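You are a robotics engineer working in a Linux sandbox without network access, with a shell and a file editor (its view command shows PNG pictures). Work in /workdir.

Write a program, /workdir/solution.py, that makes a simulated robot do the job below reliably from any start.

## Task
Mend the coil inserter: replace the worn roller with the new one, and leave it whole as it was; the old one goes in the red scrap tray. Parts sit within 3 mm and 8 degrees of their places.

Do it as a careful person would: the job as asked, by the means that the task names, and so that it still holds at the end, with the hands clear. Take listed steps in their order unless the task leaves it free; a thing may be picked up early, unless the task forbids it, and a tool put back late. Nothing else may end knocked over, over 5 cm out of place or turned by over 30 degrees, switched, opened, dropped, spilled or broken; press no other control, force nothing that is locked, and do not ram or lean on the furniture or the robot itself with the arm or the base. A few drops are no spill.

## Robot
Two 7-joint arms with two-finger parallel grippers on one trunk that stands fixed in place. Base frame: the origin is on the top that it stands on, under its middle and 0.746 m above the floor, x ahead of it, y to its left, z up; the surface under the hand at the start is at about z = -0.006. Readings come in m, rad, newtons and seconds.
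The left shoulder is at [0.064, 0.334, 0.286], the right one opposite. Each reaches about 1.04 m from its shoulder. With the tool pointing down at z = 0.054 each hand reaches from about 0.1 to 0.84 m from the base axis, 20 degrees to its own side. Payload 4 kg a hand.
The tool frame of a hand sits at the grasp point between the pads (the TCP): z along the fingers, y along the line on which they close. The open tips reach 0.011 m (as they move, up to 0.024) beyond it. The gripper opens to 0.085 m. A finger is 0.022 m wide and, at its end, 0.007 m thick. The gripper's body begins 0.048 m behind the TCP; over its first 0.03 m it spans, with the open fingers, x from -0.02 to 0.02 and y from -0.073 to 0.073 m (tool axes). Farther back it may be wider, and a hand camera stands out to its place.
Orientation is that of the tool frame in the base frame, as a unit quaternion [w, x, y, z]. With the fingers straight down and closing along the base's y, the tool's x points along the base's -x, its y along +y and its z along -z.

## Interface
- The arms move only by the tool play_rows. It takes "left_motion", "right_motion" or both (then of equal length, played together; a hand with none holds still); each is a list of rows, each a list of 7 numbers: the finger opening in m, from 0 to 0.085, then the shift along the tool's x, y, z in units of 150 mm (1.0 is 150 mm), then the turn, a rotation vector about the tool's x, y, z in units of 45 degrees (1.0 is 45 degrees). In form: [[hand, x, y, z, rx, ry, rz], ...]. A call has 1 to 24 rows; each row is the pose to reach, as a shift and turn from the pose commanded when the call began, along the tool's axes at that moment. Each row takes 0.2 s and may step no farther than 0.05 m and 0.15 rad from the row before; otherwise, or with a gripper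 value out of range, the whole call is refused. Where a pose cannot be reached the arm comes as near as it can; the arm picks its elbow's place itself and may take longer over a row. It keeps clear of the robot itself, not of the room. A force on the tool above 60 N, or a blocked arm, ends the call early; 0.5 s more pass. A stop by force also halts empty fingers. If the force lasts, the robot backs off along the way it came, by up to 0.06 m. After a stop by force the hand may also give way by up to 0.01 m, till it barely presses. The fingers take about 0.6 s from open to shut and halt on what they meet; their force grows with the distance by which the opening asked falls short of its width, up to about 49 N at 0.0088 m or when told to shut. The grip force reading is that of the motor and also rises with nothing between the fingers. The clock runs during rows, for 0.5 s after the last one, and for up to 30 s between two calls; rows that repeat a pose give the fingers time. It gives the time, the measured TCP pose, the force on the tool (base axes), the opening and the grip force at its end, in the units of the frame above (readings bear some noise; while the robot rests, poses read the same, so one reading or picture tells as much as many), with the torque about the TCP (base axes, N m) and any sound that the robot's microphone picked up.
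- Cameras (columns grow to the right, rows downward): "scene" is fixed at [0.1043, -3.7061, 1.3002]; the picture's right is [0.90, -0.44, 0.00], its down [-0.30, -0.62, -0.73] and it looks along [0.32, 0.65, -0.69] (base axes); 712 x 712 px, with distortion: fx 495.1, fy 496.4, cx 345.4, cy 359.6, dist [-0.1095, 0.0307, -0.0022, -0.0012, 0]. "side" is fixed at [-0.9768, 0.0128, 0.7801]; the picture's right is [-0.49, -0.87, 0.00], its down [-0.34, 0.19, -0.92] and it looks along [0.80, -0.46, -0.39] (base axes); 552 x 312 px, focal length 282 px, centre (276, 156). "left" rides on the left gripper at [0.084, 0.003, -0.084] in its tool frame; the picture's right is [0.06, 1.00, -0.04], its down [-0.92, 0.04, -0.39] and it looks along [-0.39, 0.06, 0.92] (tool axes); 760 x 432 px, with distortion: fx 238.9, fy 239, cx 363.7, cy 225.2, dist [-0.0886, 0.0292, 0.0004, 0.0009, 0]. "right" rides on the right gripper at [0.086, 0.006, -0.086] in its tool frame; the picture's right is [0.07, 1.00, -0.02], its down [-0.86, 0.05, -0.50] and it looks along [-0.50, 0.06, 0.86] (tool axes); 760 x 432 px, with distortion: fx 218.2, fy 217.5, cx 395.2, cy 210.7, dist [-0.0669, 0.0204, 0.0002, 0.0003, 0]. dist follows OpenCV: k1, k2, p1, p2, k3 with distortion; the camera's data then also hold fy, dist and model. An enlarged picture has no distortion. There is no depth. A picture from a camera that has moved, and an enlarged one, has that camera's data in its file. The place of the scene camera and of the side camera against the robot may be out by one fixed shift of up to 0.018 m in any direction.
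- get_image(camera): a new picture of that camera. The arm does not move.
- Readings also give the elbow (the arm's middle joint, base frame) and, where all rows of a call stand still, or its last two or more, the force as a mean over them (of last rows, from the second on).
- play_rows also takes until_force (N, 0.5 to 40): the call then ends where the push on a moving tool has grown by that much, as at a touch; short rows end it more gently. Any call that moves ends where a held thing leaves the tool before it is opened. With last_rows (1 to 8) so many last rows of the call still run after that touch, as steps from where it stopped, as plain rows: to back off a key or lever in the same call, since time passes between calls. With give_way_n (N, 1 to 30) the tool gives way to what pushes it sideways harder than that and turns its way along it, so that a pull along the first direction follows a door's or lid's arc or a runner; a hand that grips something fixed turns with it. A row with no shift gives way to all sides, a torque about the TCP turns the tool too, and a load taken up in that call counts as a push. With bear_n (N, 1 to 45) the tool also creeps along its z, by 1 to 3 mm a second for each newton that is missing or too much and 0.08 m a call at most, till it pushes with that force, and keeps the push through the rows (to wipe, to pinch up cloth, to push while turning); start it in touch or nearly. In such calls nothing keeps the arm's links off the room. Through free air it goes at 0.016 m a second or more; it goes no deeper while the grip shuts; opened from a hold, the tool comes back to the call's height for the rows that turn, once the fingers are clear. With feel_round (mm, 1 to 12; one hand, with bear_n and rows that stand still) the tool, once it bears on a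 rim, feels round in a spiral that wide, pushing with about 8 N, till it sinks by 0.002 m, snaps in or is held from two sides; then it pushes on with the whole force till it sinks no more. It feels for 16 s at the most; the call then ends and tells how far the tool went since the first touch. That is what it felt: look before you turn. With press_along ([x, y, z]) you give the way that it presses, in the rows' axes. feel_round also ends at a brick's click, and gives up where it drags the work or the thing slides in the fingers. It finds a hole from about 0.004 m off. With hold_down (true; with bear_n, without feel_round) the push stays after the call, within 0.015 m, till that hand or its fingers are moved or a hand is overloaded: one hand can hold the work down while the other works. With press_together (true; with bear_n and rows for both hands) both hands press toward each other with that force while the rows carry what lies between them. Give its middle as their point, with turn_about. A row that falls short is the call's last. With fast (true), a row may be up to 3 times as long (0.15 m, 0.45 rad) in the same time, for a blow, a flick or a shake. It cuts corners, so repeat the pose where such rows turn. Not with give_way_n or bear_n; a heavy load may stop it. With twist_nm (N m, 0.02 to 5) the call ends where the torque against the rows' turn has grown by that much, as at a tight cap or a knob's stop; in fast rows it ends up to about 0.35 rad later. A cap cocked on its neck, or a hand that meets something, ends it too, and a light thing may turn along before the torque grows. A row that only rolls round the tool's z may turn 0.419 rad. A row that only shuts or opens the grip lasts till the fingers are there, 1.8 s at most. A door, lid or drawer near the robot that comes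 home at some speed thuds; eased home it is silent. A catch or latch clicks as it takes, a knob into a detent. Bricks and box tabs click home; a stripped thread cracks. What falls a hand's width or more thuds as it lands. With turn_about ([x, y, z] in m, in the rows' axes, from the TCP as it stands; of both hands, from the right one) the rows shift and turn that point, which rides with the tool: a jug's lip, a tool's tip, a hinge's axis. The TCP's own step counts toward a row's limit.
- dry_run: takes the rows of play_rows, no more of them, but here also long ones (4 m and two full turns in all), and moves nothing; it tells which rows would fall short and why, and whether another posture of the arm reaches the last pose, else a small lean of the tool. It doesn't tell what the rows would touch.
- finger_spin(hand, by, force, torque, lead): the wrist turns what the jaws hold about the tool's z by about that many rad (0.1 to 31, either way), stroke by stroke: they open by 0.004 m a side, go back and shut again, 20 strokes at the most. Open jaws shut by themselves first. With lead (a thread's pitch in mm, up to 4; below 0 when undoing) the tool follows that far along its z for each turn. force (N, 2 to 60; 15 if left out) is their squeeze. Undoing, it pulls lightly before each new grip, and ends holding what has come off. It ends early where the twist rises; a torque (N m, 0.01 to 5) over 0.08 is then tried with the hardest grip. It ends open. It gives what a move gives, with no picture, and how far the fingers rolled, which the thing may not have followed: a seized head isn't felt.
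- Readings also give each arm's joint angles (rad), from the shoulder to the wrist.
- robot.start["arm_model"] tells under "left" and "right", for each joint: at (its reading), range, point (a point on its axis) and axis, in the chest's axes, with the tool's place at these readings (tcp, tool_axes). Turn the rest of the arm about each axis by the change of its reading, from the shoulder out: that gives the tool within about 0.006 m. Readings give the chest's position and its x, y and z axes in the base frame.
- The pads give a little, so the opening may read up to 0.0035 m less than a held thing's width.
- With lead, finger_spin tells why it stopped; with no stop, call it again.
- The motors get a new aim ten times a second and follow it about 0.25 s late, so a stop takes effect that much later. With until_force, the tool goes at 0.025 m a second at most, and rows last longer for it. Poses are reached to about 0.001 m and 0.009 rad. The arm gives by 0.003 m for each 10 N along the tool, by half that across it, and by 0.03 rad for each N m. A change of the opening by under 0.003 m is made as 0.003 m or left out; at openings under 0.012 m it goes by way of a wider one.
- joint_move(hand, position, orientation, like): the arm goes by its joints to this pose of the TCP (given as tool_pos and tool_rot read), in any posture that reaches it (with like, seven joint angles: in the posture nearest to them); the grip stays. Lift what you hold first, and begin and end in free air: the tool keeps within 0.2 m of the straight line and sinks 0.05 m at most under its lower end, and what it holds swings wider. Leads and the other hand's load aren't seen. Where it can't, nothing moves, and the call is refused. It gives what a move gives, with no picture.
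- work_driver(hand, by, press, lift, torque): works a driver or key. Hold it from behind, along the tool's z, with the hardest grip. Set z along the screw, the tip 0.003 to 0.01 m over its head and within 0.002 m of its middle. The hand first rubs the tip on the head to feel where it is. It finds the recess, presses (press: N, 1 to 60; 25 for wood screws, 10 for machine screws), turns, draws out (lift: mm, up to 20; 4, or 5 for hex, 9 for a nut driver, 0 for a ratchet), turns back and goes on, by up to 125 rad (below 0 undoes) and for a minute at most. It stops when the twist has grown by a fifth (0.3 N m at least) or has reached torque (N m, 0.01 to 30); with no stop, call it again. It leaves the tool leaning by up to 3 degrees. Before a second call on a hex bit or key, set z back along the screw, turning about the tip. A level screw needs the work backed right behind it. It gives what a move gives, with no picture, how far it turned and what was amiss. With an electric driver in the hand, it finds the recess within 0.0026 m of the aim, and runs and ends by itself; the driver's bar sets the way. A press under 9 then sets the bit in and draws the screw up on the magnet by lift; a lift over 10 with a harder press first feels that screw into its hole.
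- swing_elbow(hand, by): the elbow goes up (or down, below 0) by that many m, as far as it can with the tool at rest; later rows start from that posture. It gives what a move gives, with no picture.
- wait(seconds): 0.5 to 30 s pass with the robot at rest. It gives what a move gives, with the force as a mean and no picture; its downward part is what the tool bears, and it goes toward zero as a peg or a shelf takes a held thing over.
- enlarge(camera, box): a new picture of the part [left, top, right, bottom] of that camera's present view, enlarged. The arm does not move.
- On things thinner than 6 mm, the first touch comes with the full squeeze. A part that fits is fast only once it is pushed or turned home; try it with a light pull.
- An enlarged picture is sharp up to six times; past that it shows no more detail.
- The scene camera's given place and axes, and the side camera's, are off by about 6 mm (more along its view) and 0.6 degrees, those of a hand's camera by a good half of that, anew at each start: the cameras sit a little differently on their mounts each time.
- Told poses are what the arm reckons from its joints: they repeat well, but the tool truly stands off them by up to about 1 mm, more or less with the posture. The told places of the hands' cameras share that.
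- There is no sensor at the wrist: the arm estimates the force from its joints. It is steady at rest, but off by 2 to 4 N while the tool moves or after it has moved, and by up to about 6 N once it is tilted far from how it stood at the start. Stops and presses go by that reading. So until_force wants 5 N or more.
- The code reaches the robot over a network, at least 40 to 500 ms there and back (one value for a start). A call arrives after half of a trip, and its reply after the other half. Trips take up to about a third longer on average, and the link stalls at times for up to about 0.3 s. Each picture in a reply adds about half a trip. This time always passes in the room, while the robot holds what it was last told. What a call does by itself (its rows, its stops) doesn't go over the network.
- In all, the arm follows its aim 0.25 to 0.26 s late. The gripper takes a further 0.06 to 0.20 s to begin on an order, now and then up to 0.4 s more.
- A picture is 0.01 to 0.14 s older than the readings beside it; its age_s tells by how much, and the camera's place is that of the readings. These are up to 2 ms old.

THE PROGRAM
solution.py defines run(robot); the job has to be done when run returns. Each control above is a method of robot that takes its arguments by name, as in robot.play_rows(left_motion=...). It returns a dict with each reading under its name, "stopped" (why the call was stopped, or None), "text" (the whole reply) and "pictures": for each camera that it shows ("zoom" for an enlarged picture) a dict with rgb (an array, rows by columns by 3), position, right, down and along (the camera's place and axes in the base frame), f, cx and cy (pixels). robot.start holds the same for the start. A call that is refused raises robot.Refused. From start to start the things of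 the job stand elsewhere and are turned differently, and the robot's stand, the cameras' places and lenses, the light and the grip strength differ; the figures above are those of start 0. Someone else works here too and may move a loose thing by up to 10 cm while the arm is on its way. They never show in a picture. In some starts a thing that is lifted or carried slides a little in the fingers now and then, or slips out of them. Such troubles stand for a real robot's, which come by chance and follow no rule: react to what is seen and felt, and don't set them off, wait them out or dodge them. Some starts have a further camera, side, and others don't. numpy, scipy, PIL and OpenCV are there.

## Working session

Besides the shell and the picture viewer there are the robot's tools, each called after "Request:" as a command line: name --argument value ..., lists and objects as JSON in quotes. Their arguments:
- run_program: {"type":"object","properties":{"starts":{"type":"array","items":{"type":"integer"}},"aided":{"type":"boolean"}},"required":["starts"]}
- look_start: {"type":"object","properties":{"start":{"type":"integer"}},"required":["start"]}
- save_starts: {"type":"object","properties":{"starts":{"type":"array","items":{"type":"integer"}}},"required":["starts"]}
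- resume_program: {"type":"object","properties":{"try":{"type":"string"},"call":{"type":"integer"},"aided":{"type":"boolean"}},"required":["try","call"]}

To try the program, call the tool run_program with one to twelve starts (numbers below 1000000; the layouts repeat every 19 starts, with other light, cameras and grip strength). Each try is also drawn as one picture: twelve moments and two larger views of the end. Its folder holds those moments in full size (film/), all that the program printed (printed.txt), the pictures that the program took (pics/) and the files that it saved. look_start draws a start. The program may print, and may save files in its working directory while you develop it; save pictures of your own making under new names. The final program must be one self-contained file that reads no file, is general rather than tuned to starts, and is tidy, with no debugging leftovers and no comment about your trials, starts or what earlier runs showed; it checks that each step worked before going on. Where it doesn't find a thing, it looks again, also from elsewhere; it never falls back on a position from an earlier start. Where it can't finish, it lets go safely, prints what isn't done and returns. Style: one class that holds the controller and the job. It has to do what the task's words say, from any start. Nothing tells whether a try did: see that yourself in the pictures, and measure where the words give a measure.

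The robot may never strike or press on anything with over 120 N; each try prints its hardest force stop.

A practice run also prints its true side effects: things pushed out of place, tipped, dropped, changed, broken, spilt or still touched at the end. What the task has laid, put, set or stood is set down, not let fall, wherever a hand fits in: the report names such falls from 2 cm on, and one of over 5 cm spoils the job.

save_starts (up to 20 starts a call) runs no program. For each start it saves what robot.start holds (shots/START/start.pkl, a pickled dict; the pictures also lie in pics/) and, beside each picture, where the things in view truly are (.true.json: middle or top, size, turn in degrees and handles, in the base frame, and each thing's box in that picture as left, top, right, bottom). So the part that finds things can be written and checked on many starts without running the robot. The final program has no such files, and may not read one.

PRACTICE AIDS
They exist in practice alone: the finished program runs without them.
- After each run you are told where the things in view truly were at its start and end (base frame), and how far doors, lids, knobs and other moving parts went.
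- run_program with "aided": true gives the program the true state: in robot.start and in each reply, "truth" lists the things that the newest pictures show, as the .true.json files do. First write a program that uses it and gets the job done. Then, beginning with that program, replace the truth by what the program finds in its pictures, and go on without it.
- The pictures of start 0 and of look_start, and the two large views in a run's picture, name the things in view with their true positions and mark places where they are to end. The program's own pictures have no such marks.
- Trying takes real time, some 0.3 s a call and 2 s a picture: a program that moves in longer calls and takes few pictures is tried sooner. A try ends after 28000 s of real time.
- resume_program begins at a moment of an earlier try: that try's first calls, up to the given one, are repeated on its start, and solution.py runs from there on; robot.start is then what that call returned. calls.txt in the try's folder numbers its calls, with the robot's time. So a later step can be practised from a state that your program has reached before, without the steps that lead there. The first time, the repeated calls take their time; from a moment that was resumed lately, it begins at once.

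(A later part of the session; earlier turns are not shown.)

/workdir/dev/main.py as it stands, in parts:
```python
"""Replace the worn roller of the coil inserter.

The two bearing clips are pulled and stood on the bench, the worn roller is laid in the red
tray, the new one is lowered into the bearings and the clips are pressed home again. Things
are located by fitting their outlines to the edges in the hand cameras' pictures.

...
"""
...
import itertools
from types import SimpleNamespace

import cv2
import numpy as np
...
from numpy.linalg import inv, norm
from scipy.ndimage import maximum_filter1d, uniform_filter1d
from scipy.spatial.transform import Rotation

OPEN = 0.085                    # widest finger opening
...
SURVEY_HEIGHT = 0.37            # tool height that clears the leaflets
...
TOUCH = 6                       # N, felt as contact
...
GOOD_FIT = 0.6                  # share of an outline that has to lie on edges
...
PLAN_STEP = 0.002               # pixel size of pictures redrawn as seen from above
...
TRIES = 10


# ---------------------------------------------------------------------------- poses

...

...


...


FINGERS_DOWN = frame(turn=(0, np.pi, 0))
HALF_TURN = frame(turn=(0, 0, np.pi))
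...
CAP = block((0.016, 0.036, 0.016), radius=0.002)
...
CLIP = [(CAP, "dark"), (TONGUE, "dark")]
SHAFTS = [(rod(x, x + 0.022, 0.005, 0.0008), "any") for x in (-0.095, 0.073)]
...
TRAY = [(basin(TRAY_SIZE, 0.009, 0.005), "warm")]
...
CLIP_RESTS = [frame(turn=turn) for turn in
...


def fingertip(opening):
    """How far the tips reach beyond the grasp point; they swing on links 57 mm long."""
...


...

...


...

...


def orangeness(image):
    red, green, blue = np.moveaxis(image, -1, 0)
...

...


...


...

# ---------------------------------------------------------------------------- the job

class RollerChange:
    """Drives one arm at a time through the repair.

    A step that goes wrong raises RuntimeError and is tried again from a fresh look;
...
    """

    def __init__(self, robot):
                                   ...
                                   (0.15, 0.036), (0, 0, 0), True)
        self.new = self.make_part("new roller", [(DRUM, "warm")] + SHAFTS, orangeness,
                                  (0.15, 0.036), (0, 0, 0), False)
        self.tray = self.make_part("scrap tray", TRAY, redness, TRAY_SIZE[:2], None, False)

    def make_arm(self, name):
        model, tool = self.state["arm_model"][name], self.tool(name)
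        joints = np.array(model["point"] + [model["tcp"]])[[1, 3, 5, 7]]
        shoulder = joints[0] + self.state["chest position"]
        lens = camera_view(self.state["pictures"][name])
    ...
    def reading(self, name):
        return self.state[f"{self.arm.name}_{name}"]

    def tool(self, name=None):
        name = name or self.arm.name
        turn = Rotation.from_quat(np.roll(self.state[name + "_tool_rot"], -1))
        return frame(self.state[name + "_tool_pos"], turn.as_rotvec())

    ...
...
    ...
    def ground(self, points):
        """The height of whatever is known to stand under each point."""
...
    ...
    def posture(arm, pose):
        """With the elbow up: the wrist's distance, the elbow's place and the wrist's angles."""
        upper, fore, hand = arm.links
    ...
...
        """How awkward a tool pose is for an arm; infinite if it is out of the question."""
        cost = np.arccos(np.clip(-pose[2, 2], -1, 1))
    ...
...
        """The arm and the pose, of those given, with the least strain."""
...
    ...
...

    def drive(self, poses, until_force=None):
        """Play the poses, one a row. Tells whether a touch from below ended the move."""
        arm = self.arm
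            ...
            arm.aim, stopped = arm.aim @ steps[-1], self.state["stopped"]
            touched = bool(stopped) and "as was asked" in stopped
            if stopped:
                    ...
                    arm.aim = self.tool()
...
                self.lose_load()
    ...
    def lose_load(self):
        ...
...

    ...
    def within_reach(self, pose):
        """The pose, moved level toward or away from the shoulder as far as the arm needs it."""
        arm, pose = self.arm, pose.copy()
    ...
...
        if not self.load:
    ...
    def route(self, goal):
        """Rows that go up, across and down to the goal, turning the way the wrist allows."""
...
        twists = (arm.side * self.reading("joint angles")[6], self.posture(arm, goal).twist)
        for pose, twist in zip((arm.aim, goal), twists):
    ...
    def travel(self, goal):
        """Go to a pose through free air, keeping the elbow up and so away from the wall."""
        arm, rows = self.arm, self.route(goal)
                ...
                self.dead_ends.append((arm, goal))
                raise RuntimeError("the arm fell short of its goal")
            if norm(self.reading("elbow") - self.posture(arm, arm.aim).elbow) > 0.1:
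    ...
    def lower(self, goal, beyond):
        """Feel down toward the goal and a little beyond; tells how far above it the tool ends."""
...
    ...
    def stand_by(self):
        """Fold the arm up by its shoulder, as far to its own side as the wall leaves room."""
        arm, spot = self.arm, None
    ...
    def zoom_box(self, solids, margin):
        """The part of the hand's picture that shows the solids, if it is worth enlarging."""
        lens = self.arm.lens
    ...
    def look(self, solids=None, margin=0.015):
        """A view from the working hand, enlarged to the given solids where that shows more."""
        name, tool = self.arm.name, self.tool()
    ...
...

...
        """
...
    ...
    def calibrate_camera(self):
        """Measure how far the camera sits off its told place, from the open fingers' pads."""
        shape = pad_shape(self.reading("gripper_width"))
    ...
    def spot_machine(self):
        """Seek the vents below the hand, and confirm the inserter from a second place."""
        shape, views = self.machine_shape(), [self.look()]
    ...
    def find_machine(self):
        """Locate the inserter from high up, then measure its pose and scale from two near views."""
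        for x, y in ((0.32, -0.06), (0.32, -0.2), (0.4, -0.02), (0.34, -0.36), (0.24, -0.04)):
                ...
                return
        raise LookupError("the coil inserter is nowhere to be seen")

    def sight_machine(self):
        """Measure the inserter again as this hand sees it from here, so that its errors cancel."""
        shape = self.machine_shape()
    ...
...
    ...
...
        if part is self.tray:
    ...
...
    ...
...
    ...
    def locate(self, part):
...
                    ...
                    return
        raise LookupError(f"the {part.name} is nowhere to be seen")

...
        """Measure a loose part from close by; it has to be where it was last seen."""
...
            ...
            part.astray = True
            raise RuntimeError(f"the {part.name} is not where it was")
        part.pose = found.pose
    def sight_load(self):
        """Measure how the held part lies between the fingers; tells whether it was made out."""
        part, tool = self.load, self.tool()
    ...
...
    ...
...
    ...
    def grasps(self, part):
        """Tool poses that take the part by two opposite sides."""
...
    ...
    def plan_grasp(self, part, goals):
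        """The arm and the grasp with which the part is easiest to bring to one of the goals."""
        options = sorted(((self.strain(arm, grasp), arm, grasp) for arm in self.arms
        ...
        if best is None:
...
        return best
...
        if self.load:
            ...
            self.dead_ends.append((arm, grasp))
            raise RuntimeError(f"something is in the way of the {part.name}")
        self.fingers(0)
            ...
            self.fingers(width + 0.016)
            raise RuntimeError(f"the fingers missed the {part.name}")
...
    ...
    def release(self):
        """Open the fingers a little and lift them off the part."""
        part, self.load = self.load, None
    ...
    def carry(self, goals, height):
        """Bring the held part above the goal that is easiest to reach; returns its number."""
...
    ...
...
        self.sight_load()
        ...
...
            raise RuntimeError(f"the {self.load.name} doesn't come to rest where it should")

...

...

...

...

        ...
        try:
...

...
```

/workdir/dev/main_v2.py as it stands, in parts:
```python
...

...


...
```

```bash
cd /workdir && cp dev/main.py dev/main_v2.py && python3 - <<'E'
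s=open('dev/main.py').read()
def rep(a,b,n=1):
    global s
    assert s.count(a)==n,(s.count(a),a)
    s=s.replace(a,b)
def between(a,b,new):
    global s
    i=s.index(a); j=s.index(b,i); s=s[:i]+new+s[j:]
between('import itertools','# ---------------------------------------------------------------------------- poses','''import functools
import itertools
from types import SimpleNamespace

import cv2
import numpy as np
from numpy.lib.stride_tricks import sliding_window_view
from numpy.linalg import inv, norm
from scipy.ndimage import maximum_filter1d, uniform_filter1d
from scipy.spatial.transform import Rotation

OPEN = 0.085                    # widest finger opening
WRIST_REACH = (0.252, 0.73)     # usable distances from shoulder to wrist
SURVEY_HEIGHT = 0.37            # tool height that clears the leaflets
SEARCH_HEIGHT = 0.23            # tool height for a closer look at the bench
CLEAR_HEIGHT = 0.165            # tool height that clears the inserter
CLUTTER_HEIGHT = 0.032          # the small things on the bench are no taller
TOUCH = 6                       # N, felt as contact
HARDEST_PUSH = 50               # N, on a clip
GOOD_FIT = 0.6                  # share of an outline that has to lie on edges
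SURE_FIT = 0.88                 # share that makes a further search needless
PLAN_STEP = 0.002               # pixel size of pictures redrawn as seen from above
STENCIL_STEP = 0.0014           # pixel size and width of the clip's stencils
STENCIL_SIZE = 38
TRIES = 10


''')
rep('''FINGERS_DOWN = frame(''','''def facing(direction, along=(1, 0, 0)):
    """Axes with z in the given direction and x as near as can be to along."""
    z = direction / norm(direction)
    y = np.cross(z, along) / norm(np.cross(z, along))
    return np.c_[np.cross(y, z), y, z]


def sighted_at(eye, point, height):
    """The place at that height on the line of sight from the eye through the point."""
    return eye + (point - eye) * (height - eye[2]) / (point[2] - eye[2])


FINGERS_DOWN = frame(''')
between('TONGUE = ','CLIP = [','''TONGUE = np.r_[block((0.014, 0.0098, 0.012), (0, 0, -0.0112)),
               block((0.014, 0.0068, 0), (0, 0, -0.0201))]
''')
between('# How a clip can rest','def fingertip','''# How a clip can be set down: on its tongue, on either side, or leaning on either end.
CLIP_RESTS = [frame(turn=turn) for turn in
              ((0, 0, 0), (0, np.pi / 2, 0), (0, -np.pi / 2, 0), (0.72, 0, 0), (-0.72, 0, 0))]


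''')
rep('''CAMERA_BODY = block((0.05, 0.06, 0.04), (0.088, 0, -0.095))
''','''# Points on the gripper, its camera and the wrist, which have to stay off the things below.
HAND = np.concatenate(gripper_solids(0.05) + [block((0.05, 0.06, 0.04), (0.088, 0, -0.095))]
                      + [block((0.08, 0.08, 0.06), (0, 0, z)) for z in (-0.16, -0.28)])
''')
rep('''def orangeness(image):''','''def dullness(image):
    return darkness(image) + image.min(axis=-1) / image.max(axis=-1)


def orangeness(image):''')
rep('''# ---------------------------------------------------------------------------- the job
''','''@functools.cache
def clip_stencils():
    """Turns of a clip all round, and for each the directions of the edges that it shows along z."""
    turns = Rotation.from_quat(np.random.default_rng(0).normal(size=(4000, 4))).as_matrix()
    stencils = []
    for turn in turns:
        mask = np.zeros((4 * STENCIL_SIZE,) * 2, np.float32)
        for solid, _ in CLIP:
            flat = 4 * (solid @ turn[:2].T / STENCIL_STEP + STENCIL_SIZE / 2)
            cv2.fillConvexPoly(mask, cv2.convexHull(flat.astype(np.int32)), 1)
        mask = cv2.resize(mask, (STENCIL_SIZE,) * 2, interpolation=cv2.INTER_AREA)
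        edges = np.array(np.gradient(mask))
        stencils.append(edges.ravel() / norm(edges, axis=0).sum())
    return turns, np.array(stencils)


def clip_guesses(view, centres, scale):
    """The poses of a clip that best explain the view around the centres, with their merit."""
    turns, stencils = clip_stencils()
    margin, guesses = 6, []
    ticks = (np.arange(-margin, STENCIL_SIZE + margin) - (STENCIL_SIZE - 1) / 2)
    for centre in centres:
        axes = facing(centre - view.eye)
        across = axes[:, :2].T * STENCIL_STEP * scale
        grid = centre + np.stack(np.meshgrid(ticks, ticks), axis=-1).reshape(-1, 2) @ across
        image = sample(view.image, project(view, grid).reshape(len(ticks), -1, 2))
        edges = np.array(np.gradient(darkness(image + 4)))
        edges /= norm(edges, axis=0) + 0.06
        windows = np.moveaxis(sliding_window_view(edges, (STENCIL_SIZE,) * 2, (1, 2)), 0, 2)
        merits = stencils @ windows.reshape(-1, stencils.shape[1]).T
        for number in np.argsort(-merits.max(axis=1))[:12]:
            row, column = divmod(merits[number].argmax(), 2 * margin + 1)
            pose = frame(centre + np.array((column - margin, row - margin)) @ across)
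            pose[:3, :3] = axes @ turns[number]
            guesses.append((merits[number].max(), pose))
    return sorted(guesses, key=lambda guess: -guess[0])[:14]


def roller_guesses(view, spot):
    """Poses of a roller that appears at the spot, with either end a little higher or lower."""
    guesses, ends = [], apply(spot, [(-0.075, 0, 0), (0.075, 0, 0)])
    for lifts in ((0, 0), (0.025, 0.025), (-0.015, 0.03), (0.03, -0.015)):
        a, b = (sighted_at(view.eye, end, end[2] + lift) for end, lift in zip(ends, lifts))
        pose = frame((a + b) / 2)
        pose[:3, :3] = facing(np.cross(b - a, np.cross((0, 0, 1), b - a)), b - a)
        guesses.append(pose)
    return guesses


# ---------------------------------------------------------------------------- the job
''')
i=s.index('class RollerChange:')
s=s[:i]+open('/dev/stdin').read() if False else s
open('dev/head.py','w').write(s[:i])
E
cat > dev/job.py <<'E'
class RollerChange:
    """Drives one arm at a time through the repair.

    A step that goes wrong raises RuntimeError and is tried again from a fresh look;
    LookupError means that the job can't go on. A part is astray while its place is unknown.
    """

    def __init__(self, robot):
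        self.robot = robot
        self.state = robot.start
        self.arms = [self.make_arm(name) for name in ("left", "right")]
        self.arm = self.arms[0]
        self.sounds = []
        self.dead_ends = []
        self.bench = 0.0
        self.machine = None
        self.scale = 1.0
        self.load = None
        self.in_hand = None
        self.clips = [self.make_part("bearing clip", CLIP, dullness, (0.032, 0.022), seat, True)
                      for seat in CLIP_SEATS]
        self.worn = self.make_part("worn roller", [(DRUM, "any")] + SHAFTS, dullness,
                                   (0.15, 0.036), (0, 0, 0), True)
        self.new = self.make_part("new roller", [(DRUM, "warm")] + SHAFTS, orangeness,
                                  (0.15, 0.036), (0, 0, 0), False)
        self.tray = self.make_part("scrap tray", TRAY, redness, TRAY_SIZE[:2], None, False)

    def make_arm(self, name):
        model, tool = self.state["arm_model"][name], self.tool(name)
        joints = np.array(model["point"] + [model["tcp"]])[[1, 3, 5, 7]]
        shoulder = joints[0] + self.state["chest position"]
        lens = camera_view(self.state["pictures"][name])
        lens.eye, lens.axes = apply(inv(tool), lens.eye), tool[:3, :3].T @ lens.axes
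        return SimpleNamespace(name=name, shoulder=shoulder, side=np.sign(shoulder[1]),
                               links=norm(np.diff(joints, axis=0), axis=1), aim=tool,
                               opening=OPEN, lens=lens, camera_error=np.zeros(3))

    @staticmethod
    def make_part(name, shape, tint, footprint, seat, seated):
        return SimpleNamespace(name=name, shape=shape, tint=tint, footprint=footprint, seat=seat,
                               seated=seated, pose=None, size=np.ones(3), astray=not seated)

    # ------------------------------------------------------------------------ where things are

    def reading(self, name):
        return self.state[f"{self.arm.name}_{name}"]

    def tool(self, name=None):
        name = name or self.arm.name
        turn = Rotation.from_quat(np.roll(self.state[name + "_tool_rot"], -1))
        return frame(self.state[name + "_tool_pos"], turn.as_rotvec())

    def seat(self, part):
        return self.machine @ frame(self.scale * np.array(part.seat))

    @staticmethod
    def solids(part, pose):
        return [apply(pose, solid * part.size) for solid, _ in part.shape]

    @staticmethod
    def ways_round(part, pose):
        """The pose and those in which the part fills the same space."""
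        rolls = (0,) if part.shape is CLIP else np.radians((0, -12, 12, -24, 24))
        return [pose @ flip @ frame(turn=(roll, 0, 0))
                for flip in (frame(), HALF_TURN) for roll in rolls]

    def above_bench(self, part, pose):
        return np.concatenate(self.solids(part, pose))[:, 2].min() - self.bench

    def on_bench(self, part, pose):
        return raised(pose, -self.above_bench(part, pose))

    def in_tray(self, part):
        points = np.concatenate(self.solids(part, inv(self.tray.pose) @ part.pose))
        within = np.abs(points[:, :2]) < (TRAY_SIZE * self.tray.size)[:2] / 2
        return within.all() and part.pose[2, 3] - self.bench < TRAY_FLOOR + 0.024

    def ground(self, points):
        """The height of whatever is known to stand under each point."""
        tops = [0.3 * (norm(points[:, :2] - centre, axis=1) < 0.06)
                for centre in [arm.shoulder[:2] for arm in self.arms] + [np.zeros(2)]]
        if self.machine is not None:
            x, y, _ = apply(inv(self.machine), points).T
            tops += [np.clip(3 * (y - LEAFLET_LINE), 0, 0.29), 1.0 * (y > WALL_LINE)]
            for front, back, top in ((-0.035, 0.08, DECK_HEIGHT), (-0.016, 0.016, 0.1),
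                                     (0.046, 0.076, 0.09)):
                inside = (np.abs(x) < 0.11) & (y > front * self.scale) & (y < back * self.scale)
                tops.append(inside * top * self.scale)
        return self.bench + np.max(tops, axis=0)

    # ------------------------------------------------------------------------ reach

    @staticmethod
    def posture(arm, pose):
        """With the elbow up: the wrist's distance, the elbow's place and the wrist's angles."""
        upper, fore, hand = arm.links
        wrist = pose[:3, 3] - hand * pose[:3, 2] - arm.shoulder
        reach, azimuth = norm(wrist), np.arctan2(wrist[1], wrist[0])
        bend = np.arccos(np.clip((reach ** 2 - upper ** 2 - fore ** 2) / (2 * upper * fore), -1, 1))
        lean = np.arccos(wrist[2] / reach) - np.arctan2(np.sin(bend), upper / fore + np.cos(bend))
        upper_arm, forearm = Rotation.from_euler(
            "ZY", ((azimuth, lean), (azimuth, lean + bend))).as_matrix()
        x, y, z = forearm[:, 2] @ pose[:3, :3]
        return SimpleNamespace(reach=reach, elbow=arm.shoulder + upper * upper_arm[:, 2],
                               flex=np.arccos(np.clip(z, -1, 1)), twist=np.arctan2(-y, x))

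    def strain(self, arm, pose):
        """How awkward a tool pose is for an arm; infinite if it is out of the question."""
        cost = np.arccos(np.clip(-pose[2, 2], -1, 1))
        if cost > np.radians(66):
            return np.inf
        for stop in (pose, raised(pose, max(0, self.bench + CLEAR_HEIGHT - pose[2, 3]))):
            posture = self.posture(arm, stop)
            room = min(posture.reach - WRIST_REACH[0], WRIST_REACH[1] - posture.reach)
            if room < 0.01 or posture.flex > 1.95 or abs(posture.twist) > 2.6:
                return np.inf
            cost += 8 * max(0, 0.04 - room) + 0.4 * max(0, abs(posture.twist) - 2)
        cost += 2 * sum(other is arm and distance(pose, end) < 0.03 and angle(pose, end) < 0.2
                        for other, end in self.dead_ends)
        points = apply(pose, HAND)
        cost += 100 * max(0, (self.ground(points) - points[:, 2]).max())
        turn = abs(posture.twist - self.posture(arm, arm.aim).twist)
        return cost + (0.02 * turn if arm is self.arm else 0.1)

    def easiest(self, poses, arms, limit=np.inf):
        """The arm and the pose, of those given, with the least strain."""
        options = [(arm, pose) for arm in arms for pose in poses]
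        costs = [self.strain(*option) for option in options]
        return options[np.argmin(costs)] if min(costs, default=np.inf) < limit else None

    def effort(self, arm, part, in_hand, goal):
        """How awkward it is to bring a part to a goal. For a clip, any but upright is a detour."""
        tilt = np.arccos(np.clip(goal[2, 2], -1, 1)) if part.shape is CLIP else 0
        return (self.strain(arm, goal @ inv(in_hand)) + 3 * (tilt > 0.1) + tilt
                + distance(part.pose, goal) + 0.05 * angle(part.pose, goal))

    # ------------------------------------------------------------------------ moving

    def drive(self, poses, until_force=None):
        """Play the poses, one a row. Tells whether a touch from below ended the move."""
        arm = self.arm
        options = {"until_force": until_force} if until_force else {}
        for first in range(0, len(poses), 24):
            steps = [inv(arm.aim) @ pose for pose in poses[first:first + 24]]
            rows = [np.r_[arm.opening, step[:3, 3] / 0.15,
                          Rotation.from_matrix(step[:3, :3]).as_rotvec() / (np.pi / 4)].tolist()
                    for step in steps]
            self.state = self.robot.play_rows(**{arm.name + "_motion": rows}, **options)
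            self.sounds.append(str(self.state.get("heard", "")))
            arm.aim, stopped = arm.aim @ steps[-1], self.state["stopped"]
            touched = bool(stopped) and "as was asked" in stopped
            if stopped:
                arm.aim = raised(arm.aim, self.tool()[2, 3] - arm.aim[2, 3])
                if not touched or distance(arm.aim, self.tool()) > 0.003:
                    arm.aim = self.tool()
            if self.load and self.reading("gripper_width") < 0.005:
                self.lose_load()
            if touched:
                return True
            if stopped:
                raise RuntimeError(stopped)
        return False

    def lose_load(self):
        part, self.load = self.load, None
        part.pose, part.seated, part.astray = self.tool() @ self.in_hand, False, True
        raise RuntimeError(f"the {part.name} has slipped out of the fingers")

    def fingers(self, opening):
        self.arm.opening = min(float(opening), OPEN)
        self.drive([self.arm.aim])

    def rise(self, height, step=0.03):
        count = int(np.ceil(abs(height) / step))
        self.drive([raised(self.arm.aim, height * (k + 1) / count) for k in range(count)])

    def within_reach(self, pose):
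        """The pose, moved level toward or away from the shoulder as far as the arm needs it."""
        arm, pose = self.arm, pose.copy()
        tool = pose[:2, 3] - arm.shoulder[:2]
        pose[:2, 3] += tool * max(0, np.interp(pose[2, 3], (0.18, 0.3), (0, 0.21)) / norm(tool) - 1)
        wrist = pose[:3, 3] - arm.links[2] * pose[:3, 2] - arm.shoulder
        limits = np.sqrt(np.maximum(np.square(WRIST_REACH) - wrist[2] ** 2, 0))
        pose[:2, 3] += wrist[:2] * (np.clip(norm(wrist[:2]), *limits) / norm(wrist[:2]) - 1)
        return pose

    def passing_height(self, pose):
        """How high the tool has to pass there. A load is carried no higher than it needs."""
        if not self.load:
            return self.bench + CLEAR_HEIGHT
        load = np.concatenate(self.solids(self.load, self.in_hand))[::3]
        points = apply(pose, np.r_[HAND, load, load * (0.5, 1, 1)])
        points = (points[:, None] + block((0.03, 0.03, 0))[::2]).reshape(-1, 3)
        tops = np.maximum(self.ground(points), self.bench + CLUTTER_HEIGHT)
        return min(pose[2, 3] + (tops + 0.012 - points[:, 2]).max(), self.bench + CLEAR_HEIGHT)

    def route(self, goal):
        """Rows that go up, across and down to the goal, turning the way the wrist allows."""
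        arm, ways = self.arm, []
        twists = (arm.side * self.reading("joint angles")[6], self.posture(arm, goal).twist)
        for pose, twist in zip((arm.aim, goal), twists):
            x, y, _ = pose[:3, 3] - arm.shoulder
            angles, expected = hand_angles(pose), np.arctan2(y, x) + np.pi - twist
            angles[0] += 2 * np.pi * np.round((expected - angles[0]) / (2 * np.pi))
            ways.append(np.r_[pose[:3, 3], angles])
        length = norm((ways[1] - ways[0])[:2]) + 0.1 * norm((ways[1] - ways[0])[3:])
        if length > 0.04:
            across = np.linspace(*ways, int(length / 0.01))
            heights = np.maximum(across[:, 2], [self.passing_height(hand_pose(way[:3], *way[3:]))
                                                for way in across])
            steps = np.arange(len(across))
            across[:, 2] = (heights - 0.01 * np.abs(steps - steps[:, None])).max(axis=1)
            ways[1:1] = across
        poses = [self.within_reach(hand_pose(way[:3], *way[3:]))
                 for start, end in zip(ways, ways[1:])
                 for way in np.linspace(start, end, int(norm((end - start)[:3]) / 0.003) + 6)]
        rows = [arm.aim]
        for last, pose in zip(poses, poses[1:]):
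            if distance(pose, rows[-1]) > (0.022 if self.load else 0.035) \
                    or angle(pose, rows[-1]) > 0.14:
                rows.append(last)
        return rows[1:] + poses[-1:]

    def travel(self, goal):
        """Go to a pose through free air, keeping the elbow up and so away from the wall."""
        arm, rows = self.arm, self.route(goal)
        for first in range(0, len(rows), 24):
            self.drive(rows[first:first + 24])
            if distance(arm.aim, self.tool()) > 0.003:
                self.drive([arm.aim] * 2)
            if distance(arm.aim, self.tool()) > 0.004 or angle(arm.aim, self.tool()) > 0.04:
                arm.aim = self.tool()
                self.dead_ends.append((arm, goal))
                raise RuntimeError("the arm fell short of its goal")
            if norm(self.reading("elbow") - self.posture(arm, arm.aim).elbow) > 0.1:
                self.state = self.robot.swing_elbow(hand=arm.name, by=0.2)

    def lower(self, goal, beyond):
        """Feel down toward the goal and a little beyond; tells how far above it the tool ends."""
        for force in (TOUCH, TOUCH + 3):
            top = self.arm.aim[2, 3] - goal[2, 3]
            heights = np.r_[np.arange(top, 0.006, -0.005)[1:],
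                            np.arange(min(top, 0.006), -beyond, -0.0015), -beyond, -beyond]
            touched = self.drive([raised(goal, height) for height in heights], force)
            gap = self.tool()[2, 3] - goal[2, 3]
            if not touched or gap < 0.002:
                break
        return gap

    def stand_by(self):
        """Fold the arm up by its shoulder, as far to its own side as the wall leaves room."""
        arm, spot = self.arm, None
        for azimuth in arm.side * np.radians(range(-20, 71, 10)):
            trial = arm.shoulder + 0.225 * np.array((np.cos(azimuth), np.sin(azimuth), 0))
            if spot is not None and (self.machine is None
                                     or apply(inv(self.machine), trial)[1] > WALL_LINE - 0.1):
                break
            spot, yaw = trial, azimuth + arm.side * np.pi / 2
        self.travel(hand_pose((*spot[:2], self.bench + SURVEY_HEIGHT), yaw))

    def switch_to(self, arm):
        if arm is not self.arm:
            self.stand_by()
            self.arm = arm

    # ------------------------------------------------------------------------ looking

    def zoom_box(self, solids, margin):
        """The part of the hand's picture that shows the solids, if it is worth enlarging."""
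        lens = self.arm.lens
        points = apply(inv(self.tool()), np.concatenate(solids)) - self.arm.camera_error
        pixels = project(lens, points)
        border = margin * lens.focal / np.median((points - lens.eye) @ lens.axes[:, 2])
        low = np.maximum(pixels.min(axis=0) - border, 0)
        high = np.minimum(pixels.max(axis=0) + border, lens.extent)
        if (high - low > 20).all() and (high - low < 0.75 * lens.extent).all():
            return [int(side) for side in (*low, *high)]
        return None

    def look(self, solids=None, margin=0.015):
        """A view from the working hand, enlarged to the given solids where that shows more."""
        name, tool = self.arm.name, self.tool()
        box = solids and self.zoom_box(solids, margin)
        if box:
            view = camera_view(self.robot.enlarge(camera=name, box=box)["pictures"]["zoom"])
        else:
            view = camera_view(self.robot.get_image(camera=name)["pictures"][name])
        view.eye += tool[:3, :3] @ self.arm.camera_error
        view.covers = [apply(tool, one) for one in gripper_solids(self.reading("gripper_width"))]
        if self.load:
            view.covers += self.solids(self.load, tool @ self.in_hand)
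        return view

    def hover(self, point, height, last_eye=None):
        """Bring a hand camera to where it sees the point, from another side than last_eye did.

        Tells whether there is such a place.
        """
        def anew(pose):
            rays = np.array((apply(pose, self.arm.lens.eye), last_eye)) - point
            return rays[0] @ rays[1] < 0.96 * norm(rays, axis=1).prod()

        blinkered = self.load and self.load.shape is not CLIP
        for height, aside in itertools.product((height, SURVEY_HEIGHT), (0, 0.5)[bool(blinkered):]):
            poses = [hand_pose((*point[:2], self.bench + height), yaw)
                     @ frame((0, side * (height + 0.08), 0))
                     for yaw in np.arange(12) * np.pi / 6 for side in {-aside, aside}]
            choice = self.easiest([pose for pose in poses if last_eye is None or anew(pose)],
                                  [self.arm] if self.load else self.arms, 0.8)
            if choice:
                self.switch_to(choice[0])
                if not self.load:
                    self.arm.opening = OPEN
                self.travel(choice[1])
                return True
        return False

    def calibrate_camera(self):
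        """Measure how far the camera sits off its told place, from the open fingers' pads."""
        shape = pad_shape(self.reading("gripper_width"))
        results = []
        for shift in ((0, 0, 0), (0.025, 0.025, 0.02), (0, -0.05, 0), (-0.025, 0.025, -0.02)):
            if any(shift):
                self.travel(frame(shift) @ self.arm.aim)
            tool = self.tool()
            view = self.look([apply(tool, solid) for solid, _ in shape], 0.01)
            view.covers = []
            found = fit([view], shape, tool, np.ones(3), (0.011,) * 3, (0, 0, 0))
            results.append((found.support, (inv(found.pose) @ tool)[:3, 3]))
            if found.support > 0.75:
                break
        support, error = max(results, key=lambda result: result[0])
        if support > 0.45:
            self.arm.camera_error = error

    # ------------------------------------------------------------------------ the inserter

    def machine_shape(self):
        shape = list(VENTS)
        for clip in self.clips:
            if clip.seated:
                shape.append((CAP + clip.seat, "dark"))
            else:
                shape += [(prong + clip.seat, "any") for prong in PRONGS]
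        return shape

    def place_machine(self, pose):
        self.machine = pose
        for part in (*self.clips, self.worn, self.new):
            part.size = np.full(3, self.scale)
            if part.seated:
                part.pose = self.seat(part)

    def spot_machine(self):
        """Seek the vents below the hand, and confirm the inserter from a second place."""
        shape, views = self.machine_shape(), [self.look()]
        vents = np.concatenate([solid for solid, _ in VENTS]).mean(axis=0)
        centre = (*self.tool()[:2, 3], self.bench + AXLE_HEIGHT + vents[2])
        fits = [fit(views, shape, pose @ flip @ frame(-vents), np.ones(3),
                    (0.018, 0.01, 0), (0, 0, 0.09), [(0.11,) * 3])
                for _, pose in scan(views[0], centre, 0.4, darkness, vent_score, 3)
                for flip in (frame(), HALF_TURN)]
        found = max(fits, key=lambda one: one.support * one.visible, default=None)
        if found is None or found.support < 0.45:
            return None
        self.travel(frame((-0.03, -0.09, 0)) @ self.arm.aim)
        views.append(self.look([apply(found.pose, solid) for solid, _ in shape], 0.03))
        ray = found.pose[:3, 3] - views[0].eye
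        fits = [fit(views, shape, frame(ray * extra) @ found.pose, found.size * (1 + extra),
                    (0.004, 0.004, 0.01), (0, 0, 0.02), [(0.03,) * 3])
                for extra in (-0.035, 0, 0.035)]
        found = max(fits, key=lambda one: one.support)
        return found if found.support > GOOD_FIT else None

    def find_machine(self):
        """Locate the inserter from high up, then measure its pose and scale from two near views."""
        for x, y in ((0.32, -0.06), (0.32, -0.2), (0.4, -0.02), (0.34, -0.36), (0.24, -0.04)):
            self.travel(hand_pose((x, y, SURVEY_HEIGHT), -np.pi / 2))
            found = self.spot_machine()
            if found is None:
                continue
            shape, views = self.machine_shape(), []
            solids = [apply(found.pose, solid * found.size) for solid, _ in shape]
            for along in (0.06, -0.06):
                place = apply(found.pose, (along, 0, 0.12))
                self.travel(hand_pose(place, heading(found.pose) - np.pi / 2))
                views.append(self.look(solids))
            found = fit(views, shape, found.pose, found.size,
                        (0.012, 0.008, 0.01), (0, 0, 0.03), [(0.03,) * 3])
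            if found.support > GOOD_FIT:
                self.scale = found.size[0]
                self.bench = found.pose[2, 3] - AXLE_HEIGHT * self.scale
                self.place_machine(found.pose)
                return
        raise LookupError("the coil inserter is nowhere to be seen")

    def sight_machine(self):
        """Measure the inserter again as this hand sees it from here, so that its errors cancel."""
        shape = self.machine_shape()
        view = self.look([apply(self.machine, solid * self.scale) for solid, _ in shape])
        found = fit([view], shape, self.machine, np.full(3, self.scale),
                    (0.004, 0.004, 0.004), (0, 0, 0.02))
        if found.support > GOOD_FIT and found.visible > 0.25:
            self.place_machine(found.pose)

    # ------------------------------------------------------------------------ loose things

    def settled(self, part, pose, eye):
        """The pose seen from the eye, laid level and on the bench where it very nearly is."""
        reach = np.ptp(np.concatenate(self.solids(part, frame())), axis=0) / 2
        up = np.where(np.abs(pose[2, :3]) * reach < 0.002, 0, pose[2, :3])
        pose = pose @ frame(turn=np.cross(up / norm(up), pose[2, :3]))
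        gap = self.above_bench(part, pose)
        if -0.012 < gap < 0.003:
            pose[:3, 3] = sighted_at(eye, pose[:3, 3], pose[2, 3] - gap)
        return pose

    def match(self, part, view, pose, play, depth):
        """Fit a loose part that lies within play of the pose, and within depth along the sight."""
        if part is self.tray:
            grow = 0.12 if part.pose is None else 0.04
            return fit([view], TRAY, pose, part.size, (2 * play, play, 0), (0, 0, 10 * play),
                       [(grow, 0, 0), (0, grow, 0)])
        tilt = 10 * depth
        found = fit([view], part.shape, pose, part.size, (1.5 * play, play, depth),
                    (tilt, tilt, 0.2) if part.shape is CLIP else (0, tilt, 0.1),
                    axes=facing(pose[:3, 3] - view.eye, pose[:3, 0]))
        found.pose = self.settled(part, found.pose, view.eye)
        if not -0.001 < self.above_bench(part, found.pose) < 0.11:
            found.support = 0.0
        return found

    def leads(self, part, view, centre):
        """Where the view suggests the part, the likeliest first: for each place, a few poses."""
        height, radius = self.on_bench(part, frame())[2, 3], view.eye[2] - self.bench
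        lifts = (0,) if part is self.tray else (0.02,) if part.shape is CLIP else (0, 0.05)
        spots = [(score, spot) for lift in lifts for score, spot in
                 scan(view, (*centre[:2], height + lift), radius, part.tint,
                      bar_score(*part.footprint), 16 if part.shape is CLIP else 3)]
        if part is self.tray:
            leads = [(score, [spot]) for score, spot in spots]
        elif part.shape is CLIP:
            guesses = [clip_guesses(view, [sighted_at(view.eye, spot[:3, 3], height + lift)
                                           for lift in (-0.005, 0.03, 0.065)], self.scale)
                       for _, spot in spots]
            leads = [(best[0][0], [pose for _, pose in best]) for best in guesses]
        else:
            leads = [(score, roller_guesses(view, spot)) for score, spot in spots]
        return [poses for _, poses in sorted(leads, key=lambda lead: -lead[0])[:4]]

    def sightings(self, part, point):
        """Look for the part around a point: for each thing that could be it, the good fits."""
        twins = [clip.pose for clip in self.clips
                 if part.shape is CLIP and clip is not part and not clip.astray]
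        sightings = []
        for poses in self.leads(part, self.look(), point):
            view = self.look(self.solids(part, poses[0]), 0.025)
            play = 0.003 if part.shape is CLIP else 0.012
            fits = [self.match(part, view, pose, play, 0.02) for pose in poses]
            fits = [one for one in fits if one.support > GOOD_FIT - 0.1 and one.visible > 0.5
                    and all(distance(one.pose, twin) > 0.015 for twin in twins)]
            if fits:
                sightings.append(sorted(fits, key=lambda one: -one.support)[:8])
                if sightings[-1][0].support > SURE_FIT:
                    break
        return sorted(sightings, key=lambda fits: -fits[0].support)

    def locate(self, part):
        """Find a part that is astray. What looks like it has to do so from a second side, too."""
        if not part.astray:
            return
        places = [(apply(self.machine, (x, y, 0)), SURVEY_HEIGHT) for x, y in
                  ((0, -0.08), (0.22, -0.05), (-0.22, -0.08), (0, -0.22), (0, 0.1), (-0.4, -0.05),
                   (0.35, 0.02), (-0.2, 0.06), (-0.2, -0.22), (0.15, 0.04))]
        if part.pose is not None:
            places[:0] = [(part.pose[:3, 3], height) for height in (SEARCH_HEIGHT, SURVEY_HEIGHT)]
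        eye = None
        for point, height in places:
            if not self.hover(point, height, eye):
                continue
            eye = apply(self.tool(), self.arm.lens.eye)
            for fits in self.sightings(part, point):
                height = SURVEY_HEIGHT if part is self.tray else SEARCH_HEIGHT
                if not self.hover(fits[0].pose[:3, 3], height, eye):
                    continue
                view = self.look(self.solids(part, fits[0].pose), 0.03)
                found = max((self.match(part, view, one.pose, 0.008, 0.012) for one in fits),
                            key=lambda one: one.support)
                if found.support > GOOD_FIT and found.visible > 0.6:
                    part.pose, part.size, part.astray = found.pose, found.size, False
                    return
        raise LookupError(f"the {part.name} is nowhere to be seen")

    def sight(self, part):
        """Measure a loose part from close by; it has to be where it was last seen."""
        found = self.match(part, self.look(self.solids(part, part.pose)), part.pose, 0.006, 0.005)
        if found.support < GOOD_FIT:
            part.astray = True
            raise RuntimeError(f"the {part.name} is not where it was")
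        part.pose = found.pose

    def sight_load(self):
        """Measure how the held part lies between the fingers; tells whether it was made out."""
        part, tool = self.load, self.tool()
        view = self.look(self.solids(part, tool @ self.in_hand), 0.02)
        view.covers = view.covers[:1]
        found = fit([view], part.shape, tool @ self.in_hand, part.size, (0.012, 0.001, 0.01),
                    (0, 0.25, 0), axes=tool[:3, :3])
        if found.support > GOOD_FIT:
            self.in_hand = inv(tool) @ found.pose
        return found.support > GOOD_FIT

    def free_spots(self, near):
        """Bare places within reach on the bench in front of the inserter, roomy and near first."""
        centre = apply(self.machine, (0, -0.11, -AXLE_HEIGHT * self.scale))
        self.hover(centre, SEARCH_HEIGHT)
        image, valid, grid = plan_view(self.look(), centre, 0.3)
        shade = np.log(image)
        colour = shade - shade.mean(axis=2, keepdims=True)
        bare = valid & (self.ground(grid.reshape(-1, 3)).reshape(valid.shape) <= self.bench)
        middle = bare & (norm(grid - centre, axis=2) < 0.15)
        if not middle.any():
            return []
        bare &= norm(colour - np.median(colour[middle], axis=0), axis=2) < 0.13
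        bare &= cv2.morphologyEx(shade.mean(axis=2), cv2.MORPH_GRADIENT, np.ones((3, 3))) < 0.25
        room = cv2.distanceTransform(np.pad(bare, 1).astype(np.uint8), cv2.DIST_L2, 5)
        room, grid = room[1:-1:10, 1:-1:10] * PLAN_STEP, grid[::10, ::10]
        merit = np.minimum(room, 0.06) - 0.1 * norm(grid - near, axis=2)
        spots = grid[room > 0.035][np.argsort(-merit[room > 0.035])]
        reachable = (spot for spot in spots if self.easiest(
            [hand_pose(spot + (0, 0, 0.04), yaw) for yaw in (0, 2.1, 4.2)], self.arms, 0.3))
        return list(itertools.islice(reachable, 8))

    # ------------------------------------------------------------------------ handling

    def grip_line(self, part):
        """The line on which the fingers close on the part, and the part's width along it."""
        if part.shape is not CLIP:
            return np.cross((0, 0, 1), part.pose[:3, 0]), 2 * ROLLER_RADIUS * self.scale
        axis = int(abs(part.pose[2, 1]) < abs(part.pose[2, 0]) + 0.3)
        return part.pose[:3, axis], np.ptp(CAP[:, axis]) * self.scale

    def grasps(self, part):
        """Tool poses that take the part by two opposite sides."""
        line, width = self.grip_line(part)
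        if part.shape is CLIP:
            depth, rolls, pitches = 0.0045, (0,), np.radians(range(-60, 61, 10))
        else:
            depth, pitches = 0.008, np.radians(range(-24, 25, 8))
            rolls = (0,) if part.seated else np.radians(range(-24, 25, 12))
        pads = np.concatenate([solid for solid, _ in pad_shape(width + 0.016)])
        for (x, y, z), roll, pitch in itertools.product((line, -line), rolls, pitches):
            pose = hand_pose(part.pose[:3, 3], np.arctan2(-x, y), np.arcsin(z) + roll, pitch)
            pose = pose @ frame((0, 0, depth - fingertip(width)))
            short = max(0, self.bench + 0.003 - apply(pose, pads)[:, 2].min())
            yield pose @ frame((0, 0, short / pose[2, 2]))

    def plan_grasp(self, part, goals):
        """The arm and the grasp with which the part is easiest to bring to one of the goals."""
        options = sorted(((self.strain(arm, grasp), arm, grasp) for arm in self.arms
                          for grasp in self.grasps(part)), key=lambda option: option[0])
        least, best = np.inf, None
        for cost, arm, grasp in options:
            if cost >= least:
                break
            in_hand = inv(grasp) @ part.pose
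            cost += min((self.effort(arm, part, in_hand, goal) for goal in goals), default=np.inf)
            if cost < least:
                least, best = cost, (arm, grasp)
        if best is None:
            raise RuntimeError(f"the {part.name} is out of reach")
        return best

    def take(self, part, goals):
        """Pick the part up so that it can go to one of the goals, unless it is in the hand."""
        if self.load:
            return
        arm, grasp = self.plan_grasp(part, goals)
        in_hand, width = inv(grasp) @ part.pose, self.grip_line(part)[1]
        self.switch_to(arm)
        arm.opening = width + 0.016
        self.travel(raised(grasp, 0.08))
        if part.seated:
            self.sight_machine()
        else:
            self.sight(part)
        grasp = part.pose @ inv(in_hand)
        self.travel(raised(grasp, 0.035))
        if self.lower(grasp, 0) > 0.003:
            self.dead_ends.append((arm, grasp))
            raise RuntimeError(f"something is in the way of the {part.name}")
        self.fingers(0)
        if not -0.0045 < self.reading("gripper_width") - width < 0.003:
            self.fingers(width + 0.016)
            raise RuntimeError(f"the fingers missed the {part.name}")
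        self.load, self.in_hand = part, in_hand
        self.rise(0.024, 0.003 if part.seated else 0.008)
        part.seated = False

    def release(self):
        """Open the fingers a little and lift them off the part."""
        part, self.load = self.load, None
        part.pose = self.tool() @ self.in_hand
        self.fingers(self.reading("gripper_width") + 0.008)
        self.rise(0.03, 0.01)
        self.arm.opening = 0.06
        self.rise(0.05)

    def carry(self, goals, height):
        """Bring the held part above the goal that is easiest to reach; returns its number."""
        costs = [self.effort(self.arm, self.load, self.in_hand, goal) for goal in goals]
        if min(costs, default=np.inf) == np.inf:
            raise RuntimeError(f"the {self.load.name} can't be brought to its place")
        choice = np.argmin(costs)
        self.travel(raised(goals[choice] @ inv(self.in_hand), height))
        return choice

    def bring_down(self, goal, height, slack):
        """Line the held part up at that height above the goal and lower it till it rests there."""
        self.sight_load()
        pose = goal @ inv(self.in_hand)
        self.travel(raised(pose, height))
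        if abs(self.lower(pose, slack + 0.003)) > slack:
            raise RuntimeError(f"the {self.load.name} doesn't come to rest where it should")

    def put_back(self):
        """Set the held part down where it was taken from."""
        part = self.load
        self.sight_load()
        pose = part.pose @ inv(self.in_hand)
        self.travel(raised(pose, 0.04))
        self.lower(pose, 0.02)
        self.release()

    def insert(self, part, height):
        """Take a part and lower it into its seat, lining both up from just above it."""
        self.take(part, self.ways_round(part, self.seat(part)))
        choice = self.carry(self.ways_round(part, self.seat(part)), height + 0.03)
        self.sight_machine()
        self.sounds.clear()
        self.bring_down(self.ways_round(part, self.seat(part))[choice], height, 0.004)

    def snapped(self):
        heard = " ".join(self.sounds)
        return max(heard.rfind("snap"), heard.rfind("click")) > heard.rfind("pop")

    def press_home(self):
        """Push the held clip down harder and harder till it snaps in."""
        lowest = self.arm.aim[2, 3] - 0.04
        while (not self.snapped() and self.reading("wrist_force")[2] < HARDEST_PUSH
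               and self.arm.aim[2, 3] > lowest):
            self.rise(-np.interp(self.reading("wrist_force")[2], (15, 45), (0.004, 0.002)))
        self.rise(self.tool()[2, 3] - 0.001 - self.arm.aim[2, 3], 0.005)
        if not self.snapped():
            raise RuntimeError("the clip doesn't snap in")

    def check_seated(self, part):
        """Look at a part that was let go in its seat."""
        part.pose = self.seat(part)
        self.sight(part)
        if distance(part.pose, self.seat(part)) > 0.006:
            raise RuntimeError(f"the {part.name} sits off its place")
        part.seated = True

    # ------------------------------------------------------------------------ steps

    def get_ready(self):
        for arm in self.arms:
            self.arm = arm
            self.stand_by()
            self.calibrate_camera()

    def find_loose_things(self):
        for arm in self.arms:
            self.switch_to(arm)
        self.locate(self.new)
        self.locate(self.tray)

    def stand_clip(self, clip):
        """Stand a clip on its tongue on the bench; a fallen one is turned up in stages."""
        for _ in range(4):
            self.locate(clip)
            if not (self.load or clip.pose[2, 2] < 0.99 or self.in_tray(clip)
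                    or self.above_bench(clip, clip.pose) > 0.003):
                return
            goals = [self.on_bench(clip, frame(spot, (0, 0, yaw)) @ rest)
                     for spot in self.free_spots(clip.pose[:3, 3]) for rest in CLIP_RESTS
                     for yaw in heading(self.machine) + np.arange(8) * np.pi / 4]
            self.take(clip, goals)
            goal = goals[self.carry(goals, 0.035)]
            self.bring_down(goal, 0.025, 0.006)
            self.release()
            clip.pose = goal
            self.sight(clip)
        raise RuntimeError("the clip doesn't stay upright")

    def pull_clip(self, clip):
        """Take a clip off. One that falls in beside the roller waits till the roller is out."""
        self.locate(clip)
        if self.load or not DECK_HEIGHT < clip.pose[2, 3] - self.bench < AXLE_HEIGHT:
            self.stand_clip(clip)

    def tray_goals(self):
        middle = raised(self.on_bench(self.worn, self.tray.pose), TRAY_FLOOR)
        return self.ways_round(self.worn, middle)

    def scrap_worn_roller(self):
        self.locate(self.tray)
        self.locate(self.worn)
        if self.load or not self.in_tray(self.worn):
            self.take(self.worn, self.tray_goals())
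            choice = self.carry(self.tray_goals(), 0.06)
            self.sight(self.tray)
            self.bring_down(self.tray_goals()[choice], 0.04, 0.006)
            self.release()
        self.hover(self.tray.pose[:3, 3], SEARCH_HEIGHT)
        self.sight(self.tray)
        self.sight(self.worn)
        if not self.in_tray(self.worn):
            raise RuntimeError("the worn roller doesn't lie in the tray")

    def fit_new_roller(self):
        self.locate(self.new)
        self.insert(self.new, 0.04)
        self.release()
        self.check_seated(self.new)

    def refit_clip(self, clip):
        if not self.load or clip.pose[2, 2] < 0.99:
            self.stand_clip(clip)
        self.insert(clip, 0.018)
        self.press_home()
        self.release()
        self.check_seated(clip)

    def back_off(self):
        self.rise(max(0.001, self.passing_height(self.arm.aim) - self.arm.aim[2, 3]), 0.01)

    def persist(self, step, *parts):
        """Do a step, and again after a setback; a grip that keeps failing is taken anew."""
        for attempt in range(TRIES):
            try:
                if attempt:
                    self.back_off()
                if self.load and attempt % 3 == 0:
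                    self.put_back()
                return step(*parts)
            except (RuntimeError, self.robot.Refused) as setback:
                print(f"Trying again: {setback}")
        raise LookupError("it went wrong too often")

    def withdraw(self):
        """Set down whatever is still held and bring the hand clear."""
        try:
            self.persist(self.stand_by)
        except LookupError:
            print("Not done: drawing the hand back.")

    def run(self):
        first, second = self.clips
        steps = [("check the cameras", self.get_ready),
                 ("find the inserter", self.find_machine),
                 ("find the new roller and the tray", self.find_loose_things),
                 ("pull the first clip", self.pull_clip, first),
                 ("pull the second clip", self.pull_clip, second),
                 ("lay the worn roller in the scrap tray", self.scrap_worn_roller),
                 ("have the first clip ready", self.stand_clip, first),
                 ("have the second clip ready", self.stand_clip, second),
                 ("fit the new roller", self.fit_new_roller),
                 ("refit the first clip", self.refit_clip, first),
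                 ("refit the second clip", self.refit_clip, second)]
        try:
            while steps:
                self.persist(*steps[0][1:])
                del steps[0]
            print("The new roller is in, both clips are home and the worn roller is in the tray.")
        except LookupError as reason:
            print(f"Stopped: {reason}. Not done:", "; ".join(step[0] for step in steps))
        self.withdraw()


def run(robot):
    RollerChange(robot).run()
E
sed -i 's/^LEAFLET_LINE = 0.12 .*/LEAFLET_LINE = 0.12             # the leaflets stand at least this far behind the roller\nWALL_LINE = 0.3                 # and the wall at least this far/' dev/head.py
cat > dev/mk.sh <<'E'
#!/bin/bash
cd /workdir; cat dev/head.py dev/job.py > dev/main.py; cat dev/main.py dev/wrap.py $1 > solution.py; python3 -c "import ast;ast.parse(open('solution.py').read())"
E
chmod +x dev/mk.sh; dev/mk.sh; python3 --version
cat > dev/off.py <<'E'
from ov import *
import glob,time
np.set_printoptions(precision=3,suppress=True,linewidth=200)
ST=pickle.load(open('/workdir/shots/0/start.pkl','rb'))
def mkjob(d):
    j=RollerChange(SimpleNamespace(start=ST)); j.scale=d['scale']; j.bench=d['bench']; j.place_machine(d['machine']); return j
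def load(R): return pickle.load(open(R+'/rec.pkl','rb'))
NAMES={'bearing clip':lambda j:j.clips[0],'new roller':lambda j:j.new,'worn roller':lambda j:j.worn,'red scrap tray':lambda j:j.tray}
def centre(name,pose,sc): return apply(pose,(0,0,-.006*sc if name=='bearing clip' else 0))
E
cat > dev/t4.py <<'E'
from off import *
# in-hand fits and close sights against the truth
rows={}
for R in sorted(glob.glob('runs/009_*')):
    rec,views=load(R); seen=0
    for r in rec:
        w=r['where']; d=views[r['views'][0]['n']]
        if r['name'] not in NAMES or r['name']=='red scrap tray' or not (w.endswith('sight_load') or 'sight/match' in w): continue
        ts=[t for t in r['truth'] if t['name']==r['name'] and norm(t['centre']-r['pose'][:3,3])<.015]
        if not ts or seen>22: continue
        seen+=1; t=ts[0]; j=mkjob(d); part=NAMES[r['name']](j); v=getview(R,r['views'][0])
        if w.endswith('sight_load'): f=fit([v],part.shape,r['pose'],part.size,(0.012,0.001,0.01),(0,0.25,0),axes=d['tool'][:3,:3]); k='load'
        else: f=j.match(part,v,r['pose'],.006,.005); k='seated' if 'check' in w else 'sight'
        tilt=np.degrees(np.arccos(min(1,f.pose[2,2])))-t['tilt'] if r['name']=='bearing clip' else np.degrees(f.pose[2,0])
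        e=(centre(r['name'],f.pose,j.scale)-t['centre'])@d['tool'][:3,:3]*1e3
        rows.setdefault((k,r['name']),[]).append([f.support,*e,tilt])
        if f.support<.7 or abs(tilt)>3 or abs(e).max()>2.5: print(R,r['n'],k,r['name'],round(f.support,2),e.round(1),round(tilt,1))
for k,v in rows.items(): v=np.array(v); print(k,len(v),'min sup %.2f'%v[:,0].min(),'mean',v.mean(0).round(2),'sd',v.std(0).round(2))
E
python3 dev/t4.py
```

```text
Python 3.13.15
runs/009_start12 19 load bearing clip 0.69 [-1.   0.1  1.3] -0.1
runs/009_start12 26 sight worn roller 0.7 [-1.2  0.1  3. ] 0.0
runs/009_start12 38 load bearing clip 0.73 [ 1.  -0.4 -3.6] 3.4
runs/009_start12 41 seated bearing clip 0.75 [-2.3  0.3  3.5] 0.0
runs/009_start3 25 sight worn roller 0.73 [-0.9  0.5  2.5] 0.0
runs/009_start9 21 load bearing clip 0.93 [-0.6 -0.2  1.3] 5.1
runs/009_start9 43 seated bearing clip 0.67 [ 0.1  0.1 -0.6] 0.0
('load', 'bearing clip') 72 min sup 0.69 mean [ 0.96 -0.69  0.05  0.39  0.32] sd [0.05 0.52 0.38 0.77 0.88]
('load', 'worn roller') 7 min sup 0.81 mean [ 0.87  0.49  0.02 -1.   -0.58] sd [0.04 0.48 0.38 0.84 0.37]
('sight', 'worn roller') 7 min sup 0.70 mean [ 0.74 -1.07  0.25  2.11  0.  ] sd [0.03 0.41 0.66 0.61 0.  ]
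('sight', 'new roller') 7 min sup 0.86 mean [ 0.9   0.32  0.16 -1.25  0.  ] sd [0.03 0.49 0.34 0.78 0.  ]
('load', 'new roller') 14 min sup 0.80 mean [ 0.85  0.07  0.   -0.88 -0.11] sd [0.02 0.52 0.44 0.53 0.32]
('seated', 'new roller') 7 min sup 0.88 mean [ 0.9  -0.17  0.1  -0.65 -0.2 ] sd [0.02 0.47 0.43 0.58 0.48]
('sight', 'bearing clip') 18 min sup 0.98 mean [ 0.99  0.65  0.24 -1.62  0.  ] sd [0.01 0.52 0.61 0.57 0.  ]
('seated', 'bearing clip') 13 min sup 0.67 mean [ 0.87 -0.11  0.1  -0.04  0.  ] sd [0.09 0.85 0.68 1.44 0.  ]
```

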